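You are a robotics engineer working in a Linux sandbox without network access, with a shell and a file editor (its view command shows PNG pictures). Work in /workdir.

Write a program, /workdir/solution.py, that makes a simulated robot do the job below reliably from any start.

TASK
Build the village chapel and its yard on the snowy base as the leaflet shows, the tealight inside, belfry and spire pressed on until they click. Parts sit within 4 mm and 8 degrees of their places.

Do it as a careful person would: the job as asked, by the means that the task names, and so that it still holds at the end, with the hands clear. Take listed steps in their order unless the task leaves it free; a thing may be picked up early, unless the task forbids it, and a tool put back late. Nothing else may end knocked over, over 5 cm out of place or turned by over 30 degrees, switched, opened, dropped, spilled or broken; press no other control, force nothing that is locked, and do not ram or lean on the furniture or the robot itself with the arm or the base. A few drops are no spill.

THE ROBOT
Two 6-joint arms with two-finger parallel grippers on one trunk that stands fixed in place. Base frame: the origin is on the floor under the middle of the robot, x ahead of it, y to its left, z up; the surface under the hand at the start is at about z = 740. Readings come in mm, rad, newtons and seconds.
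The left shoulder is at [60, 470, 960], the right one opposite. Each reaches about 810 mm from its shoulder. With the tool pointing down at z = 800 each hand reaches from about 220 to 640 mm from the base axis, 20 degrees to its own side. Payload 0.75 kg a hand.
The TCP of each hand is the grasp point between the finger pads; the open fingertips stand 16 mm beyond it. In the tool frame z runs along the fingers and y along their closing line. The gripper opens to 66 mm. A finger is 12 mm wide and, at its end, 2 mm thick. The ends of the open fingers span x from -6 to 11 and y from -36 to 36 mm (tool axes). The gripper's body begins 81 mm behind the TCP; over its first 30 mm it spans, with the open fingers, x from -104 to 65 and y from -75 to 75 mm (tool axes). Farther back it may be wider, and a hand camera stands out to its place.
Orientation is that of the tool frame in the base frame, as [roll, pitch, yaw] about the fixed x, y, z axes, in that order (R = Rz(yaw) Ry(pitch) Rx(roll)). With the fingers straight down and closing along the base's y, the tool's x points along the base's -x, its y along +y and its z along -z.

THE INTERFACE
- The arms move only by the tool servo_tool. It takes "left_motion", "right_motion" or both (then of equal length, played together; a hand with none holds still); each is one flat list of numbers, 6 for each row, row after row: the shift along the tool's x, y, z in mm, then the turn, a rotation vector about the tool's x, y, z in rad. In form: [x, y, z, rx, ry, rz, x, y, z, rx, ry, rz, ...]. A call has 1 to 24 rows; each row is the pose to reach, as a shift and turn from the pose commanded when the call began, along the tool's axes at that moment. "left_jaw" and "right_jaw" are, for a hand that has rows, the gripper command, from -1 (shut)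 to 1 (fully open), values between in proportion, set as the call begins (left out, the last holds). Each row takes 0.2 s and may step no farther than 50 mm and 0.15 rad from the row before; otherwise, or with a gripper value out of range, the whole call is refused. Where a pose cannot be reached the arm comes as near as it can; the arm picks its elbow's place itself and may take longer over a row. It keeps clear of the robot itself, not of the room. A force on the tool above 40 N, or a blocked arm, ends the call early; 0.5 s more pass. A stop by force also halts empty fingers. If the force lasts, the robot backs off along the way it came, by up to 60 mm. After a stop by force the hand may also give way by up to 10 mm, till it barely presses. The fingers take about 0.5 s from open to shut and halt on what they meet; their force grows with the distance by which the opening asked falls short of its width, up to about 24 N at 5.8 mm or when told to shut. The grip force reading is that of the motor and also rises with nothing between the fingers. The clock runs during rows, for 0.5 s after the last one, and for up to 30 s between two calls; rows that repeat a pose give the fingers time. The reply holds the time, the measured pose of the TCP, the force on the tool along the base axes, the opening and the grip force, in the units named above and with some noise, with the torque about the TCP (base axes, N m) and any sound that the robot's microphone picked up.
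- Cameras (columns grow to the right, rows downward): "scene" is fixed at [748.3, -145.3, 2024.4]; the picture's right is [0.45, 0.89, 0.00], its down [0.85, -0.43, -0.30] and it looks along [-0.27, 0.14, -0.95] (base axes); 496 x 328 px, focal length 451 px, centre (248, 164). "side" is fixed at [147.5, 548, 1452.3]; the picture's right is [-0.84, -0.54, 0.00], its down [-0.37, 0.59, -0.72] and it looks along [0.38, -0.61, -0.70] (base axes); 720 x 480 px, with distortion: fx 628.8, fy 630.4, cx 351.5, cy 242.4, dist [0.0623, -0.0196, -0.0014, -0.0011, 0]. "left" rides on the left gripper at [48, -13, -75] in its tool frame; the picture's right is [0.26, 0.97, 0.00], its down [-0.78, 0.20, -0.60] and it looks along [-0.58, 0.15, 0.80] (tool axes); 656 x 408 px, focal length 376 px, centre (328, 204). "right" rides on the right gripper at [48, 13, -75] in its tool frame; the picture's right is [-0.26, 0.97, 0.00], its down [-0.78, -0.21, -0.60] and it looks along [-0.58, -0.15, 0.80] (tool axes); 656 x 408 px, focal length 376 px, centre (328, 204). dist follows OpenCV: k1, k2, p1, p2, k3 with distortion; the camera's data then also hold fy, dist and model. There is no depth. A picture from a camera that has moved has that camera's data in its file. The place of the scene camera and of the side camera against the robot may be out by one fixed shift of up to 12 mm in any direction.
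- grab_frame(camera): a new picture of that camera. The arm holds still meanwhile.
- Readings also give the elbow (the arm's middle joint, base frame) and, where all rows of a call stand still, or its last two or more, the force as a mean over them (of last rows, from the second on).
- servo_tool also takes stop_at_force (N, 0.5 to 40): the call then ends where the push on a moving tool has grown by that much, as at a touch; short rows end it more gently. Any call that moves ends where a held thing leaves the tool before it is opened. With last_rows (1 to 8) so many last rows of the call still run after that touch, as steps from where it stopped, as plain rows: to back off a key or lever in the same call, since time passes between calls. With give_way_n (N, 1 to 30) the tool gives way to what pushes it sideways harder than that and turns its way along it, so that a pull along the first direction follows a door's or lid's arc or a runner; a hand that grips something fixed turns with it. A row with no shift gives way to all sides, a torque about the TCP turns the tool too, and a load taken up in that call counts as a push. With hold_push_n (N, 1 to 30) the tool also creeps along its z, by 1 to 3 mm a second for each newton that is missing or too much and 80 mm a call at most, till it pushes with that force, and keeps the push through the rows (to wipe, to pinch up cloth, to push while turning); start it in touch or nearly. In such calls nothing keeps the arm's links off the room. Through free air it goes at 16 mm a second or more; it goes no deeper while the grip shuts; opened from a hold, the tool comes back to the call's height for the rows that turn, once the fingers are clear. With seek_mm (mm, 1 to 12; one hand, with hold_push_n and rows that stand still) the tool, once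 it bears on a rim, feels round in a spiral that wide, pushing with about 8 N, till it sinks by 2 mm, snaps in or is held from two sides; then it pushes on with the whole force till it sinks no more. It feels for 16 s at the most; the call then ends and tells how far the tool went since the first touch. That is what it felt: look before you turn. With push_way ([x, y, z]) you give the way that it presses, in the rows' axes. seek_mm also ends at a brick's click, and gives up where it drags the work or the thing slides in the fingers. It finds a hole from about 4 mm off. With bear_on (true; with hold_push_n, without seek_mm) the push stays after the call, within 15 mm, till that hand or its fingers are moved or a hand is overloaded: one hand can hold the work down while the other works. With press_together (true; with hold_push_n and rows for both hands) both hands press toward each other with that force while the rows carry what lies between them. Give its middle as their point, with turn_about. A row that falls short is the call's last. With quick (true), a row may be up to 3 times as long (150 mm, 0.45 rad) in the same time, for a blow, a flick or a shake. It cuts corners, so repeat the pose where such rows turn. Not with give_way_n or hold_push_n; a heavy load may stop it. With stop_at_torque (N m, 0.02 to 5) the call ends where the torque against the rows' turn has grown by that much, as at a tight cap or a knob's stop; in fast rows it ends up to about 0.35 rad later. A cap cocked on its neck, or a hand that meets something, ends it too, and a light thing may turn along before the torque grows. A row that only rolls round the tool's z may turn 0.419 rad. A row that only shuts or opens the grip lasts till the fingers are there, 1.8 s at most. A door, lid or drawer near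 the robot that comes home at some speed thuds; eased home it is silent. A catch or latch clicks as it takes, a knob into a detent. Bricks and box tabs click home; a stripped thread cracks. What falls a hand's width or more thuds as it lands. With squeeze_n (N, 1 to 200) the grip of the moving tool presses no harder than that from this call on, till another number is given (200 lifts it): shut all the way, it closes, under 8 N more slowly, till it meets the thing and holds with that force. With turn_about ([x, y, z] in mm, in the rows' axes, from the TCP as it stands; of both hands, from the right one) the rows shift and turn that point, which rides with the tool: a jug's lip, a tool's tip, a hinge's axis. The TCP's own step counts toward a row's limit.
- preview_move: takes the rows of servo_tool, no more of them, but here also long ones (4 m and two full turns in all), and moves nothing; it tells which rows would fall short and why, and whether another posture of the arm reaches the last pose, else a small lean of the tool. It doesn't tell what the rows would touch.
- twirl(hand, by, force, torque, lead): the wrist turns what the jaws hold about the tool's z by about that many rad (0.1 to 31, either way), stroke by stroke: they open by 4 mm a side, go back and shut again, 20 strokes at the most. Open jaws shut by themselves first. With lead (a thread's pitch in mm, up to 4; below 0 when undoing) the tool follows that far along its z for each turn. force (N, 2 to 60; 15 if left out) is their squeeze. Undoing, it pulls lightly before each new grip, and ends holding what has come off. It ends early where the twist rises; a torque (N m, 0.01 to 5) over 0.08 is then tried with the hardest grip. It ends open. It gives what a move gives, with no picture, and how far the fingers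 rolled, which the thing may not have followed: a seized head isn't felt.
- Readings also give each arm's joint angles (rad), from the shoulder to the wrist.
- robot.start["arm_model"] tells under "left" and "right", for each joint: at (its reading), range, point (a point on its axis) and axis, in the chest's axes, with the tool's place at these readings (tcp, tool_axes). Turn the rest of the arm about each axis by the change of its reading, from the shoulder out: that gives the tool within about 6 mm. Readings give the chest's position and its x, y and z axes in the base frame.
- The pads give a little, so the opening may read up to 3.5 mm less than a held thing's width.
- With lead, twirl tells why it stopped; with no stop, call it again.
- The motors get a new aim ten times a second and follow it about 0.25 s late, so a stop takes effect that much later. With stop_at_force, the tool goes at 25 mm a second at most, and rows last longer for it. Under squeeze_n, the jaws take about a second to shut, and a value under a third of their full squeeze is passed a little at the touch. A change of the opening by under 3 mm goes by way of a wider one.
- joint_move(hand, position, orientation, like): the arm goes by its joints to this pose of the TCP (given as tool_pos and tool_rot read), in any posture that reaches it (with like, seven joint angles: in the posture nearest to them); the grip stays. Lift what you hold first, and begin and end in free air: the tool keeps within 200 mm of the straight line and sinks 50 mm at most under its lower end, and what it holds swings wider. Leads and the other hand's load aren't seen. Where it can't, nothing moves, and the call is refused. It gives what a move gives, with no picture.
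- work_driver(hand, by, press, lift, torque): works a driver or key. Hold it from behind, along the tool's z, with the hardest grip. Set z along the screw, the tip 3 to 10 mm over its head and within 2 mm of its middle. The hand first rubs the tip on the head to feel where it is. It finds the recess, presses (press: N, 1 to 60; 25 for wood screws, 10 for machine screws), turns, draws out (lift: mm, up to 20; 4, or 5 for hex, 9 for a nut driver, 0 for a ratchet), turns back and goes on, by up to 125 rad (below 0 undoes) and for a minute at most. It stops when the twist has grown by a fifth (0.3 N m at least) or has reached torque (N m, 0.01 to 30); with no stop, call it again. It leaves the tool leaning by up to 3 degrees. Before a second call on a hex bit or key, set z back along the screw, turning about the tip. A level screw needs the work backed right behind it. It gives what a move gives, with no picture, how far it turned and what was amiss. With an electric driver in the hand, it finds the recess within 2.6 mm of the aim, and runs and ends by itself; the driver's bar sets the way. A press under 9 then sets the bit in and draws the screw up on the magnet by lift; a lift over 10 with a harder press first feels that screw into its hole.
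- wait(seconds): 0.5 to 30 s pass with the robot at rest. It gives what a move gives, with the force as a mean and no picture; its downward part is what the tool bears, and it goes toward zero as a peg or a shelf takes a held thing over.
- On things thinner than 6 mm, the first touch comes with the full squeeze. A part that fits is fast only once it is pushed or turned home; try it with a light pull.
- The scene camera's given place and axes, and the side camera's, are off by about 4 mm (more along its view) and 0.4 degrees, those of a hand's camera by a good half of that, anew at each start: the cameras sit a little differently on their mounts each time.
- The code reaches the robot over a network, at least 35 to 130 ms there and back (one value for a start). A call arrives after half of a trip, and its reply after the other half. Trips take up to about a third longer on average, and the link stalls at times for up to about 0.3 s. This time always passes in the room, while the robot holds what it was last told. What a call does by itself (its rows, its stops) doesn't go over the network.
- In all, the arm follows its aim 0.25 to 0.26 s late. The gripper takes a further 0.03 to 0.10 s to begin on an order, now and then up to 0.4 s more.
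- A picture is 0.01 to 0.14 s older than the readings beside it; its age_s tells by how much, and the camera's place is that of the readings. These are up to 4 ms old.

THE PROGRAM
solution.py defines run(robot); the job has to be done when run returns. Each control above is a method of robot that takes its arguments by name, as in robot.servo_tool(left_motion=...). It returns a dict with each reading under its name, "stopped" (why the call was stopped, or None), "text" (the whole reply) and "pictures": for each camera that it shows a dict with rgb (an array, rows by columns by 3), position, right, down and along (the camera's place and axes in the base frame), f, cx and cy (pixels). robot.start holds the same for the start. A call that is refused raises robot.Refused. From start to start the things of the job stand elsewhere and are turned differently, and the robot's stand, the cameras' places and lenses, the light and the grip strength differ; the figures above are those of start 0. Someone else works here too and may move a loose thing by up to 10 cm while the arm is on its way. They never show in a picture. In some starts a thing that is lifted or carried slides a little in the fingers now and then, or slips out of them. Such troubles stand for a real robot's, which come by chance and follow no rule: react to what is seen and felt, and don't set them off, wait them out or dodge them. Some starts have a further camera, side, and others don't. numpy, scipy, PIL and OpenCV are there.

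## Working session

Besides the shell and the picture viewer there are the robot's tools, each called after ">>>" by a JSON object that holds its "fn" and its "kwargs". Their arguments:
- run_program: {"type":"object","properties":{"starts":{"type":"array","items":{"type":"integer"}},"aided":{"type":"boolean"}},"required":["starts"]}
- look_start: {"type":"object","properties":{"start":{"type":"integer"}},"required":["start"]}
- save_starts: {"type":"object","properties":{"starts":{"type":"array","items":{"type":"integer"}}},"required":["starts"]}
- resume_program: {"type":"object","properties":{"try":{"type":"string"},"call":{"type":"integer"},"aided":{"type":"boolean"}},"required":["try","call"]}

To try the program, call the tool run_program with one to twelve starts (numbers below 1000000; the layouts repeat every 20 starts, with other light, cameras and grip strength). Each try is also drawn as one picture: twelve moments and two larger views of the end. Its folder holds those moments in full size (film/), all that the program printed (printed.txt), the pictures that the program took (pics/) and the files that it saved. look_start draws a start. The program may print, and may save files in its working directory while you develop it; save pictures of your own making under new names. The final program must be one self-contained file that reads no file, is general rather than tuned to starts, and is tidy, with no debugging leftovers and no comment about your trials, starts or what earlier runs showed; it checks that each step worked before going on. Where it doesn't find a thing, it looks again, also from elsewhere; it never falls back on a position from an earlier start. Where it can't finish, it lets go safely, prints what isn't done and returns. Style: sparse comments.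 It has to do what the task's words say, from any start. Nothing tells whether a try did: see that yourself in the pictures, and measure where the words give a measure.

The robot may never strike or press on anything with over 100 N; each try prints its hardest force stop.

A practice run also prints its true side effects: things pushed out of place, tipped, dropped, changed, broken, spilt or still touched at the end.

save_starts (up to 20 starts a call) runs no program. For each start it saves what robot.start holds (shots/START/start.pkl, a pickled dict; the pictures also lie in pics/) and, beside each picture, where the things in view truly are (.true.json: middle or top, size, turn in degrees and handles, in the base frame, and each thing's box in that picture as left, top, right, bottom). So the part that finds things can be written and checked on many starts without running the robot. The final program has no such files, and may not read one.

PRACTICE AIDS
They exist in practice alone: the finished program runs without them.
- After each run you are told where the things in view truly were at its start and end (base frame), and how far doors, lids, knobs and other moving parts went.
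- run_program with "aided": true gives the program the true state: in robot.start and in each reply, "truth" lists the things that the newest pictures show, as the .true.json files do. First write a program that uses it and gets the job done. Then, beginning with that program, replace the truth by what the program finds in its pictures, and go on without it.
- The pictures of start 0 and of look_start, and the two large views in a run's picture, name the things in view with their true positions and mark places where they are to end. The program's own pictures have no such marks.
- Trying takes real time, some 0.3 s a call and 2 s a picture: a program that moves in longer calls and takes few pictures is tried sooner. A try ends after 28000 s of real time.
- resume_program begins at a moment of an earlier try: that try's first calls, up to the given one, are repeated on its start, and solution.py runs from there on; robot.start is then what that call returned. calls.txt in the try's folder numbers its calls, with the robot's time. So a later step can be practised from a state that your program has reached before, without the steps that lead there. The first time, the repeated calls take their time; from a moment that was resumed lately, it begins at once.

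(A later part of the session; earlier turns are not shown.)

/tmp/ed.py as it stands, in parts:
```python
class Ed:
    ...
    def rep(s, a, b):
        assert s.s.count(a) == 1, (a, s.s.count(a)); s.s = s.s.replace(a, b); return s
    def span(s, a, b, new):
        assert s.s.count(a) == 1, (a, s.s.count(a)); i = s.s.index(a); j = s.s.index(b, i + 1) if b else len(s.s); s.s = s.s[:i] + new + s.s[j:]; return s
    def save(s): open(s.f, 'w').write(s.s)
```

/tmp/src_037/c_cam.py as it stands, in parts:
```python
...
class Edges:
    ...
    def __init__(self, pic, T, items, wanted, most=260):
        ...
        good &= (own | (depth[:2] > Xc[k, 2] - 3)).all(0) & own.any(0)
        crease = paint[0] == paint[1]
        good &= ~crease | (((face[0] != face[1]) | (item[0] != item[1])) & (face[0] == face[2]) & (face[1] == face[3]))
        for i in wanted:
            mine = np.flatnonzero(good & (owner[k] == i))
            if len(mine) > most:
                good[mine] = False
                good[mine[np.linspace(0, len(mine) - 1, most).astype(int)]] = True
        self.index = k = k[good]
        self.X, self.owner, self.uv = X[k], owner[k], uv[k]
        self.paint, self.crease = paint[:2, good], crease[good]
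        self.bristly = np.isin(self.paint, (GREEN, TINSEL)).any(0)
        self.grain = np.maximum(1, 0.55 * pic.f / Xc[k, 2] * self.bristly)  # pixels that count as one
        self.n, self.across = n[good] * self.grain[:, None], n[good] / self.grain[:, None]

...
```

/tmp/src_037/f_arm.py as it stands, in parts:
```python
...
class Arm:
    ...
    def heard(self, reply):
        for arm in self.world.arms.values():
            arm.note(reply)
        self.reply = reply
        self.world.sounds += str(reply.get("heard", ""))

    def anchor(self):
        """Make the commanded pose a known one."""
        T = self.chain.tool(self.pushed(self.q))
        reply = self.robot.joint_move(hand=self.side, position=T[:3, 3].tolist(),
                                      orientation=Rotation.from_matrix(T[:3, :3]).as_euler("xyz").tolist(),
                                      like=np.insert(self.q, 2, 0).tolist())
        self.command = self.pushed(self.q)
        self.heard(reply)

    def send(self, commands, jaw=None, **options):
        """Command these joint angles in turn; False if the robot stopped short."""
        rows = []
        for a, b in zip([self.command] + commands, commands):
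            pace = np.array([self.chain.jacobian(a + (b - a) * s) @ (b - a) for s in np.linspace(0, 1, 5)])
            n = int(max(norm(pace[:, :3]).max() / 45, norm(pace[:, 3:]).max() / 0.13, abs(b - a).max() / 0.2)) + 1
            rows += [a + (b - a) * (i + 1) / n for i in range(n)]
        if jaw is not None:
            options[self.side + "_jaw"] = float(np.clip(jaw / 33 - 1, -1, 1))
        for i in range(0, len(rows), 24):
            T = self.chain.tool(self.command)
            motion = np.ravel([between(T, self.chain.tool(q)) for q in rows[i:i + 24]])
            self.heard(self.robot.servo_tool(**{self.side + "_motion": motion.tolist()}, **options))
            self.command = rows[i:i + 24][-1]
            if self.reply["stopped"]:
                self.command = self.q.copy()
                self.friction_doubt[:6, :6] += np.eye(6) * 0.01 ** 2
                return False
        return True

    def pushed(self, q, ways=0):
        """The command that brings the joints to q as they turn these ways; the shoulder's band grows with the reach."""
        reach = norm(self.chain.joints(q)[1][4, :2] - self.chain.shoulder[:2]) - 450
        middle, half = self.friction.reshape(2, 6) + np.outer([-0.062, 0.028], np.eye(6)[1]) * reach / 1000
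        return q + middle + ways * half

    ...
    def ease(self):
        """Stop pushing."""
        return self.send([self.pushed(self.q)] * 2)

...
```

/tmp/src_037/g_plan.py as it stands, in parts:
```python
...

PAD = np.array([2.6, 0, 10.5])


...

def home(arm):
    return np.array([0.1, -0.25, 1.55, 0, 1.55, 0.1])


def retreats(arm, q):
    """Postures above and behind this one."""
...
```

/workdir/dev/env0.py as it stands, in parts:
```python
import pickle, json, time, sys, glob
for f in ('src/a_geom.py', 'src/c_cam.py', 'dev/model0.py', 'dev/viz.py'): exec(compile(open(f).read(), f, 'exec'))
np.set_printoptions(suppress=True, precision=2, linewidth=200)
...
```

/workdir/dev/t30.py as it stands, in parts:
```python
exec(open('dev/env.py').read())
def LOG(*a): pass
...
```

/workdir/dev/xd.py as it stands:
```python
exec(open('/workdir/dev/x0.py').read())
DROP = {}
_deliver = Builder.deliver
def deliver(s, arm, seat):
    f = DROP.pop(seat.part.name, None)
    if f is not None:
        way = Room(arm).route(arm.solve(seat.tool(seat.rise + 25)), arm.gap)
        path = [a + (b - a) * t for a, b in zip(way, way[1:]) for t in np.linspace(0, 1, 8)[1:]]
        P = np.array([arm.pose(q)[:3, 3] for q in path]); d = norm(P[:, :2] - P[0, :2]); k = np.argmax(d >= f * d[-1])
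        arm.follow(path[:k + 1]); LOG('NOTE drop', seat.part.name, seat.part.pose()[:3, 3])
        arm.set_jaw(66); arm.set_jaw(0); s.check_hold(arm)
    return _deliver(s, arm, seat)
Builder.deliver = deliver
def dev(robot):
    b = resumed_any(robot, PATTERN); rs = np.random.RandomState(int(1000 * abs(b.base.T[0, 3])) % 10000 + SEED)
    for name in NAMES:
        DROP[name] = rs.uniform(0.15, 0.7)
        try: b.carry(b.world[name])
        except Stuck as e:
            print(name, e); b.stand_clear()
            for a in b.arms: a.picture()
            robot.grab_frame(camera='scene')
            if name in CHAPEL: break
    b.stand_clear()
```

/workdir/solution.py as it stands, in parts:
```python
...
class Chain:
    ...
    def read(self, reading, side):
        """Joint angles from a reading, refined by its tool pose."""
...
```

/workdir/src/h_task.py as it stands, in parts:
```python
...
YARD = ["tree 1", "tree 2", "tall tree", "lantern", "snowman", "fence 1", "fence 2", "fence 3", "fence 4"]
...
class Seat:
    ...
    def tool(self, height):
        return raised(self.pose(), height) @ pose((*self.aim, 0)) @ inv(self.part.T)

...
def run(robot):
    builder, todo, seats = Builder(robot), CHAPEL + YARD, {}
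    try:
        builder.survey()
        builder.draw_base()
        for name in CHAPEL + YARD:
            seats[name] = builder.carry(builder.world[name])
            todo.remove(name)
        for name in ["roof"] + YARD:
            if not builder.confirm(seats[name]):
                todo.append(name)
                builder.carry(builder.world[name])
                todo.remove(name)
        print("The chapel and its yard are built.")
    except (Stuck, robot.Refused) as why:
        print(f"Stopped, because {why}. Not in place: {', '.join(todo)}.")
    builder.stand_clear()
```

```bash
cd /workdir; cat dev/final.py; python dev/final.py; wc solution.py; sed -n 1,335p solution.py
```

```text
"""builds the clean solution.py"""
import ast, glob, re
src = ''.join(open(f).read() for f in sorted(glob.glob('src/*.py')))
lines = src.split('\n')
cut = [n for n in ast.walk(ast.parse(src)) if isinstance(n, ast.Expr) and isinstance(n.value, ast.Call) and getattr(n.value.func, 'id', '') == 'LOG']
gone = {i for n in cut for i in range(n.lineno - 1, n.end_lineno)}
out = '\n'.join(l for i, l in enumerate(lines) if i not in gone)
ast.parse(out); assert 'LOG' not in out
open('solution.py', 'w').write(out); print(len(out.split('\n')), 'lines')
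1987 lines
 1986 12083 93555 solution.py
import itertools
from collections import namedtuple

import cv2
import numpy as np
from scipy.sparse.csgraph import dijkstra
from scipy.spatial import ConvexHull
from scipy.spatial.transform import Rotation

cv2.setNumThreads(1)
DEG = np.pi / 180
EX, EY, EZ = np.eye(3)
TABLE_Z = 740.0


# ---------------------------------------------------------------- poses

def skew(v):
    return np.array([[0, -v[2], v[1]], [v[2], 0, -v[0]], [-v[1], v[0], 0]])


def expm(w):
    t = np.sqrt(w[0] ** 2 + w[1] ** 2 + w[2] ** 2)
    if t < 1e-12:
        return np.eye(3)
    k = skew(np.asarray(w) / t)
    return np.eye(3) + np.sin(t) * k + (1 - np.cos(t)) * k @ k


def logm(R):
    w = np.array([R[2, 1] - R[1, 2], R[0, 2] - R[2, 0], R[1, 0] - R[0, 1]]) / 2
    sin, cos = np.sqrt(w @ w), (np.trace(R) - 1) / 2
    if cos < -0.9:
        return Rotation.from_matrix(R).as_rotvec()
    return w if sin < 1e-9 else w * np.arctan2(sin, cos) / sin


def pose(p=(0, 0, 0), R=None):
    T = np.eye(4)
    T[:3, 3] = p
    if R is not None:
        T[:3, :3] = R
    return T


def turn(axis, degrees):
    return pose(R=expm(np.asarray(axis, float) * degrees * DEG))


def inv(T):
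    return pose(-T[:3, :3].T @ T[:3, 3], T[:3, :3].T)


def apply(T, X):
    return np.asarray(X) @ T[:3, :3].T + T[:3, 3]


def nudge(T, d):
    """Shift and turn a pose along its own axes."""
    return T @ pose(d[:3], expm(d[3:]))


def between(A, B):
    D = inv(A) @ B
    return np.r_[D[:3, 3], logm(D[:3, :3])]


def carried(T):
    """What a nudge of a frame does to another that is fixed in it at T."""
    A = np.zeros((6, 6))
    A[:3, :3] = A[3:, 3:] = T[:3, :3].T
    A[:3, 3:] = -T[:3, :3].T @ skew(T[:3, 3])
    return A


def raised(T, dz):
    return pose((0, 0, dz)) @ T


def norm(v):
    return np.linalg.norm(v, axis=-1)


# ---------------------------------------------------------------- solids

def inside(poly, P):
    a, b = poly, np.roll(poly, -1, 0)
    x, y = P[:, :1], P[:, 1:2]
    cross = a[:, 0] + (y - a[:, 1]) * (b[:, 0] - a[:, 0]) / (b[:, 1] - a[:, 1] + 1e-12)
    return (((a[:, 1] > y) != (b[:, 1] > y)) & (x < cross)).sum(1) % 2 == 1


def along(a, b, step):
    n = max(1, int(norm(b - a) / step + 0.37))
    return a + (np.arange(n)[:, None] + 0.5) / n * (b - a), np.tile((b - a) / norm(b - a), (n, 1))


def outline(poly, z, step):
    pts = np.c_[poly, np.full(len(poly), z)]
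    return [along(a, b, step) for a, b in zip(pts, np.roll(pts, -1, 0))]


def corners(lo, hi):
    return np.array(list(itertools.product(*zip(lo, hi))), float)


class Prism:
    """A polygon drawn out along its own z, with marks painted on its end faces."""

    def __init__(self, poly, z0, z1, paint, frame=None, marks=(), side=None, step=3.0):
        self.poly, self.z = np.array(poly, float), (z0, z1)
        self.paint, self.side = paint, paint if side is None else side
        self.frame = np.eye(4) if frame is None else frame
        self.marks = [(np.array(p, float), colour, ends) for p, colour, ends in marks]
        self.box = corners(np.r_[self.poly.min(0), z0], np.r_[self.poly.max(0), z1])
        self.rims = []
        for end, z in enumerate(self.z):
            edges = outline(self.poly, z, step)
            edges += [e for p, _, ends in self.marks if end in ends for e in outline(p, z, min(step, 3.0))]
            self.rims += edges
        if z1 - z0 > 1.5:
            self.rims += [along(np.r_[p, z0], np.r_[p, z1], step) for p in self.poly]
        self.rims = [np.vstack(x) for x in zip(*self.rims)]

    def edges(self, eye):
        return self.rims

    def cast(self, o, D):
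        a = self.poly
        e = np.roll(a, -1, 0) - a
        w = a - o[:2]
        den = D[:, :1] * e[:, 1] - D[:, 1:2] * e[:, 0] + 1e-12
        t = (w[:, 0] * e[:, 1] - w[:, 1] * e[:, 0]) / den
        s = (w[:, 0] * D[:, 1:2] - w[:, 1] * D[:, :1]) / den
        z = o[2] + t * D[:, 2:]
        t[(t < 0) | (s < 0) | (s > 1) | (z < self.z[0]) | (z > self.z[1])] = np.inf
        face, t = t.argmin(1) + 2, t.min(1)
        paint = np.full(len(D), self.side)
        if not self.z[0] <= o[2] <= self.z[1]:
            end = int(o[2] > self.z[1])
            tc = (self.z[end] - o[2]) / (D[:, 2] + 1e-12)
            P = o[:2] + tc[:, None] * D[:, :2]
            k = np.flatnonzero((tc > 0) & (tc < t) & inside(a, P))
            t[k], face[k], paint[k] = tc[k], end, self.paint
            for poly, colour, ends in self.marks:
                if end in ends:
                    j = k[((P[k] > poly.min(0)) & (P[k] < poly.max(0))).all(1)]
                    paint[j[inside(poly, P[j])]] = colour
        return t, paint, face


class Lathe:
    """A turned shape: rows of (radius, height, paint of the band up to the next row)."""

    def __init__(self, rows, frame=None, step=2.0):
        rows = np.array(rows, float)
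        self.r, self.h, self.paint = rows[:, 0], rows[:, 1], rows[:-1, 2].astype(int)
        self.frame = np.eye(4) if frame is None else frame
        self.box = corners((-self.r.max(),) * 2 + (self.h.min(),), (self.r.max(),) * 2 + (self.h.max(),))
        self.step = step
        way = np.unwrap(np.arctan2(np.diff(self.h), np.diff(self.r)))
        sharp = np.r_[True, (abs(np.diff(way)) > 0.6) | (np.diff(self.paint) != 0), True]
        self.rings = []
        for r, h in rows[sharp & (self.r > 1), :2]:
            a = np.linspace(0, 2 * np.pi, int(6.3 * r / step + 4.37), endpoint=False)
            self.rings.append((np.c_[r * np.cos(a), r * np.sin(a), h + 0 * a], np.c_[-np.sin(a), np.cos(a), 0 * a]))

    def edges(self, eye):
        found = list(self.rings)
        far, way = np.hypot(eye[0], eye[1]) + 1e-9, np.arctan2(eye[1], eye[0])
        for r0, r1, h0, h1 in zip(self.r, self.r[1:], self.h, self.h[1:]):
            if abs(h1 - h0) > 0.2:
                c = (r0 + (r1 - r0) / (h1 - h0) * (eye[2] - h0)) / far
                for a in (way + np.arccos(c), way - np.arccos(c)) if abs(c) < 1 else ():
                    u = np.array([np.cos(a), np.sin(a)])
                    found.append(along(np.r_[r0 * u, h0], np.r_[r1 * u, h1], self.step))
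        return [np.vstack(x) for x in zip(*found)]

    def cast(self, o, D):
        r0, r1, h0, h1 = self.r[:-1], self.r[1:], self.h[:-1], self.h[1:]
        flat = abs(h1 - h0) < 1e-6
        k = (r1 - r0) / np.where(flat, 1, h1 - h0)
        c0, dz = r0 + k * (o[2] - h0), D[:, 2:] + 1e-12
        A = (D[:, :2] ** 2).sum(1)[:, None] - (k * dz) ** 2
        B = (D[:, :2] @ o[:2])[:, None] - c0 * k * dz
        disc = B * B - A * (o[:2] @ o[:2] - c0 * c0)
        best = np.full(A.shape, np.inf)
        for sign in (-1, 1):
            t = (-B + sign * np.sqrt(np.maximum(disc, 0))) / (A + 1e-15)
            z = o[2] + t * dz
            best = np.where((disc > 0) & (t > 0) & ((z - h0) * (z - h1) <= 0) & (t < best), t, best)
        t = (h0[flat] - o[2]) / dz
        r = np.hypot(o[0] + t * D[:, :1], o[1] + t * D[:, 1:2])
        best[:, flat] = np.where((t > 0) & ((r - r0[flat]) * (r - r1[flat]) <= 0), t, np.inf)
        band = best.argmin(1)
        return best.min(1), self.paint[band], flat[band] * (band + 1)


class Hull:
    """A convex solid, to be seen or to be kept clear of."""

    def __init__(self, points, paint=0, traced=None):
        hull = ConvexHull(points)
        self.points, self.faces, self.equations = hull.points, hull.simplices, hull.equations
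        self.neighbours = hull.neighbors
        self.planes = np.unique(hull.equations.round(5), axis=0)
        self.box = hull.points[hull.vertices]
        self.middle = (self.box.min(0) + self.box.max(0)) / 2
        self.radius = norm(self.box - self.middle).max()
        self.frame, self.paint, self.traced = np.eye(4), paint, traced

    def distance(self, X):
        return (X @ self.planes[:, :3].T + self.planes[:, 3]).max(-1)

    def cloud(self, step):
        found = []
        for a, b, c in self.points[self.faces]:
            n = int(max(norm(a - b), norm(b - c), norm(c - a)) / step * 2) + 1
            i, j = np.array([(i, j) for i in range(n + 1) for j in range(n + 1 - i)]).T[:, :, None] / n
            found.append(a + i * (b - a) + j * (c - a))
        X = np.vstack(found)
        X = X[np.argsort(-np.sum(X @ self.planes[:, :3].T + self.planes[:, 3] > -0.01, 1), kind="stable")]
        return X[np.unique(np.floor(X / step), axis=0, return_index=True)[1]]

    def edges(self, eye):
        found = [(np.zeros((0, 3)), np.zeros((0, 3)))]
        front = self.equations[:, :3] @ eye + self.equations[:, 3] > 0
        for i in np.flatnonzero(front) if self.traced is not None else ():
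            for j in np.flatnonzero(~front[self.neighbours[i]]):
                X, way = along(*self.points[np.delete(self.faces[i], j)], 1.2)
                found.append((X[X[:, 2] > self.traced], way[X[:, 2] > self.traced]))
        return [np.vstack(x) for x in zip(*found)]

    def cast(self, o, D):
        slope = D @ self.planes[:, :3].T + 1e-12
        t = -(self.planes[:, :3] @ o + self.planes[:, 3]) / slope
        enter, leave = np.where(slope < 0, t, 0).max(1), np.where(slope > 0, t, np.inf).min(1)
        return np.where((enter < leave) & (enter > 0), enter, np.inf), np.full(len(D), self.paint), np.zeros(len(D), int)


def block(x, y, z):
    return corners(*zip(x, y, z))


def rounded(*rows):
    """Points round a turned shape, from rows of (radius, height)."""
    return np.array([(x, y, z) for r, z in rows for x, y in disc(0, 0, 1.02 * r, 12)])


def rect(x, y, w, h):
    return [(x - w / 2, y - h / 2), (x + w / 2, y - h / 2), (x + w / 2, y + h / 2), (x - w / 2, y + h / 2)]


def disc(x, y, r, n=16, span=(0, 360)):
    a = np.linspace(span[0], span[1], n, endpoint=span[1] - span[0] < 360) * DEG
    return list(zip(x + r * np.cos(a), y + r * np.sin(a)))


def arch(x, y0, y1, r):
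    return [(x - r, y0), (x + r, y0)] + disc(x, y1 - r, r, 7, (0, 180))


def mirrored(half):
    return list(half) + [(-x, y) for x, y in half[::-1] if x > 0]


UPRIGHT = turn(EX, 90)


# ---------------------------------------------------------------- arm geometry

SIDES = ("left", "right")
LINKS = np.array([[0, 0, 0], [0, 0, 0], [59.55, 0, 300], [0, 0, 200], [0, 0, 100], [0, 0, 0]])
UPPER, FORE, HAND = np.hypot(59.55, 300), 300.0, 200.0
ELBOW = np.arctan2(59.55, 300)
Q_LOW = np.array([-2.9, -1.7, ELBOW + 0.12, -2.95, -1.75, -2.95])
Q_HIGH = np.array([2.9, 1.195, 2.9, 2.95, 2.1, 2.95])


class Chain:
    """The six joints of one arm."""

    def __init__(self, side):
        self.sign = -1 if side == "left" else 1
        self.shoulder = np.array([60.0, -470.0 * self.sign, 960.0])
        self.axes = np.array([EZ * self.sign, EY, EY, EZ * self.sign, EY, EZ * self.sign])

    def joints(self, q):
        """Tool pose, and a point and the direction of each joint's axis."""
        R, p = np.eye(3), self.shoulder
        points, axes = np.empty((6, 3)), np.empty((6, 3))
        for i, axis in enumerate(self.axes):
            points[i] = p = p + R @ LINKS[i]
            axes[i] = R @ axis
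            c, s = np.cos(q[i]), np.sin(q[i]) * axis.sum()
            R = R @ np.array([[c, -s, 0], [s, c, 0], [0, 0, 1]] if axis[2] else [[c, 0, s], [0, 1, 0], [-s, 0, c]])
        return pose(p + HAND * R[:, 2], R), points, axes

    def tool(self, q):
        return self.joints(q)[0]

    def jacobian(self, q):
        """Shift and turn of the tool, along its own axes, for each joint."""
        T, points, axes = self.joints(q)
        return np.vstack([(np.cross(axes, T[:3, 3] - points) @ T[:3, :3]).T, (axes @ T[:3, :3]).T])

    def solve(self, T, near=None):
        """Elbow-up joint angles for a tool pose, or None."""
        w = T[:3, 3] - HAND * T[:3, 2] - self.shoulder
        bend = (w @ w - UPPER ** 2 - FORE ** 2) / (2 * UPPER * FORE)
        if abs(bend) >= 1:
            return None
        bend, swing = np.arccos(bend), np.arctan2(w[1], w[0])
        lift = np.arctan2(np.hypot(w[0], w[1]), w[2]) - np.arctan2(FORE * np.sin(bend), UPPER + FORE * np.cos(bend))
        M = (expm((0, 0, swing)) @ expm((0, lift + bend, 0))).T @ T[:3, :3]
        near = np.array([0, 0, 0, 0, 1, 0]) if near is None else near
        options = []
        for s in (1, -1):
            q = np.array([swing, lift - ELBOW, bend + ELBOW, np.arctan2(s * M[1, 2], s * M[0, 2]),
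                          s * np.arccos(np.clip(M[2, 2], -1, 1)), np.arctan2(s * M[2, 1], -s * M[2, 0])])
            q[[0, 3, 5]] *= self.sign
            options.append(q)
        return min(options, key=lambda q: abs(q - near)[3:5].sum())

    def read(self, reading, side):
        """Joint angles from a reading, refined by its tool pose."""
        q = np.delete(reading[side + "_joint angles"], 2)
        T = pose(reading[side + "_tool_pos"], Rotation.from_euler("xyz", reading[side + "_tool_rot"]).as_matrix())
        scale = np.array([1 / 0.13] * 3 + [1 / 0.0008] * 3)
        J = self.jacobian(q) * scale[:, None]
        return q + np.linalg.solve(J.T @ J + np.eye(6) / 0.0006 ** 2, J.T @ (between(self.tool(q), T) * scale))


# ---------------------------------------------------------------- pictures
```

```bash
cd /workdir; python - <<'E'
exec(open('dev/ed.py').read())
Ed('src/h_task.py').rep('''for name in ["roof"] + YARD:''','''for name in YARD + ["roof"]:''').rep('''except (Stuck, robot.Refused) as why:''','''except (Stuck, robot.Refused, np.linalg.LinAlgError) as why:''').save()
Ed('src/f_arm.py').span('''        T = self.chain.tool(self.pushed(self.q))
        reply = self.robot.joint_move''','''    def send(self, commands''','''        command = self.pushed(self.q)
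        T = self.chain.tool(command)
        try:
            self.heard(self.robot.joint_move(hand=self.side, position=T[:3, 3].tolist(),
                                             orientation=Rotation.from_matrix(T[:3, :3]).as_euler("xyz").tolist(),
                                             like=np.insert(self.q, 2, 0).tolist()))
            self.command = command
        except self.robot.Refused:
            self.ease()

''').save()
E
grep -n -A16 "def anchor" src/f_arm.py; python dev/final.py; python - <<'E'
import ast,re,collections
src=open('/workdir/solution.py').read(); t=ast.parse(src)
words=collections.Counter(re.findall(r'[A-Za-z_]\w*',src))
names=set()
for n in ast.walk(t):
    if isinstance(n,(ast.FunctionDef,ast.ClassDef)): names.add(n.name)
    if isinstance(n,ast.Name) and isinstance(n.ctx,ast.Store): names.add(n.id)
    if isinstance(n,ast.Attribute) and isinstance(n.ctx,ast.Store): names.add(n.attr)
print('once:',[x for x in names if words[x]<2])
for f in ast.walk(t):
    if isinstance(f,ast.FunctionDef):
        loads={n.id for n in ast.walk(f) if isinstance(n,ast.Name) and isinstance(n.ctx,ast.Load)}
        st={n.id for n in ast.walk(f) if isinstance(n,ast.Name) and isinstance(n.ctx,ast.Store)}|{a.arg for a in f.args.args}
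        u=st-loads-{'_','self'}
        if u: print(f.name,u)
loads={n.attr for n in ast.walk(t) if isinstance(n,ast.Attribute) and isinstance(n.ctx,ast.Load)}
print('attrs never read:',{n.attr for n in ast.walk(t) if isinstance(n,ast.Attribute) and isinstance(n.ctx,ast.Store)}-loads)
print('longest',sorted(map(len,src.split('\n')))[-5:]); print([l for l in src.split('\n') if '#' in l and '-----' not in l])
E
```

```text
97:    def anchor(self):
98-        """Make the commanded pose a known one."""
99-        command = self.pushed(self.q)
100-        T = self.chain.tool(command)
101-        try:
102-            self.heard(self.robot.joint_move(hand=self.side, position=T[:3, 3].tolist(),
103-                                             orientation=Rotation.from_matrix(T[:3, :3]).as_euler("xyz").tolist(),
104-                                             like=np.insert(self.q, 2, 0).tolist()))
105-            self.command = command
106-        except self.robot.Refused:
107-            self.ease()
108-
109-    def send(self, commands, jaw=None, **options):
110-        """Command these joint angles in turn; False if the robot stopped short."""
111-        rows = []
112-        for a, b in zip([self.command] + commands, commands):
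113-            pace = np.array([self.chain.jacobian(a + (b - a) * s) @ (b - a) for s in np.linspace(0, 1, 5)])
1990 lines
once: ['index', '__getitem__']
home {'arm'}
edges {'eye'}
attrs never read: {'index'}
longest [126, 129, 130, 130, 131]
['PAINTS = [  # usual colour, and the spread of its red/green, blue/green and brightness, in logarithms', '        self.grain = np.maximum(1, 0.55 * pic.f / Xc[k, 2] * self.bristly)  # pixels that count as one', '# Parts have z = 0 at their lowest point; the base, rack and strip have it at their top.', "PLACES = {  # on the base, or on the part's support", '        self.error = np.zeros(15)  # joint offsets, shift of the shoulder, slack at the tool', "        self.friction = np.r_[SAG, PLAY]  # middles and half widths of the joints' dead bands", 'AREAS = {  # where to search first, and among which headings', '    # moving and looking', '    # finding things', '    # bringing the base within reach', '    # taking a part', '    # setting it in']
```

```bash
cd /workdir; python - <<'E'
import re,glob
exec(open('dev/ed.py').read())
Ed('src/c_cam.py').rep('self.index = k = k[good]','k = k[good]').save()
Ed('src/g_plan.py').rep('''def home(arm):
    return np.array([0.1, -0.25, 1.55, 0, 1.55, 0.1])


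''','').rep('''PAD = np.array([2.6, 0, 10.5])
''','''PAD = np.array([2.6, 0, 10.5])  # where the pads bear, in the tool's frame
HOME = np.array([0.1, -0.25, 1.55, 0, 1.55, 0.1])
''').save()
for f in glob.glob('src/*.py')+['dev/env.py','dev/xd.py']:
    s=open(f).read(); n=re.sub(r'\bhome\((arm|a)\)','HOME',s)
    if n!=s: open(f,'w').write(n); print(f)
E
grep -n "home" src/*.py; grep -n "HOME" src/*.py; python dev/final.py; python -c "import solution"; cp -r src /tmp/src_040; cp solution.py dev/clean_040.py; md5sum solution.py
```

```text
src/h_task.py
src/g_plan.py
dev/env.py
src/h_task.py:423:        """Push a part home in small steps, making up for the arm's give to the side."""
src/h_task.py:449:        """Lower a held part into its seat and see that it is home."""
src/g_plan.py:6:HOME = np.array([0.1, -0.25, 1.55, 0, 1.55, 0.1])
src/g_plan.py:53:        nodes = [arm.q, goal, HOME] + retreats(arm, arm.q) + retreats(arm, goal)
src/h_task.py:106:            return not self.world.carried_by(a) and (norm(a.q - HOME) < 0.2 or self.go(a, HOME, OPEN))
src/h_task.py:185:            arm.follow([HOME])
src/h_task.py:598:            if norm(arm.q - HOME) > 0.2 and not self.go(arm, HOME, OPEN):
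1987 lines
75e07d8e77e552e44292a6c0399a8e7e  solution.py
```

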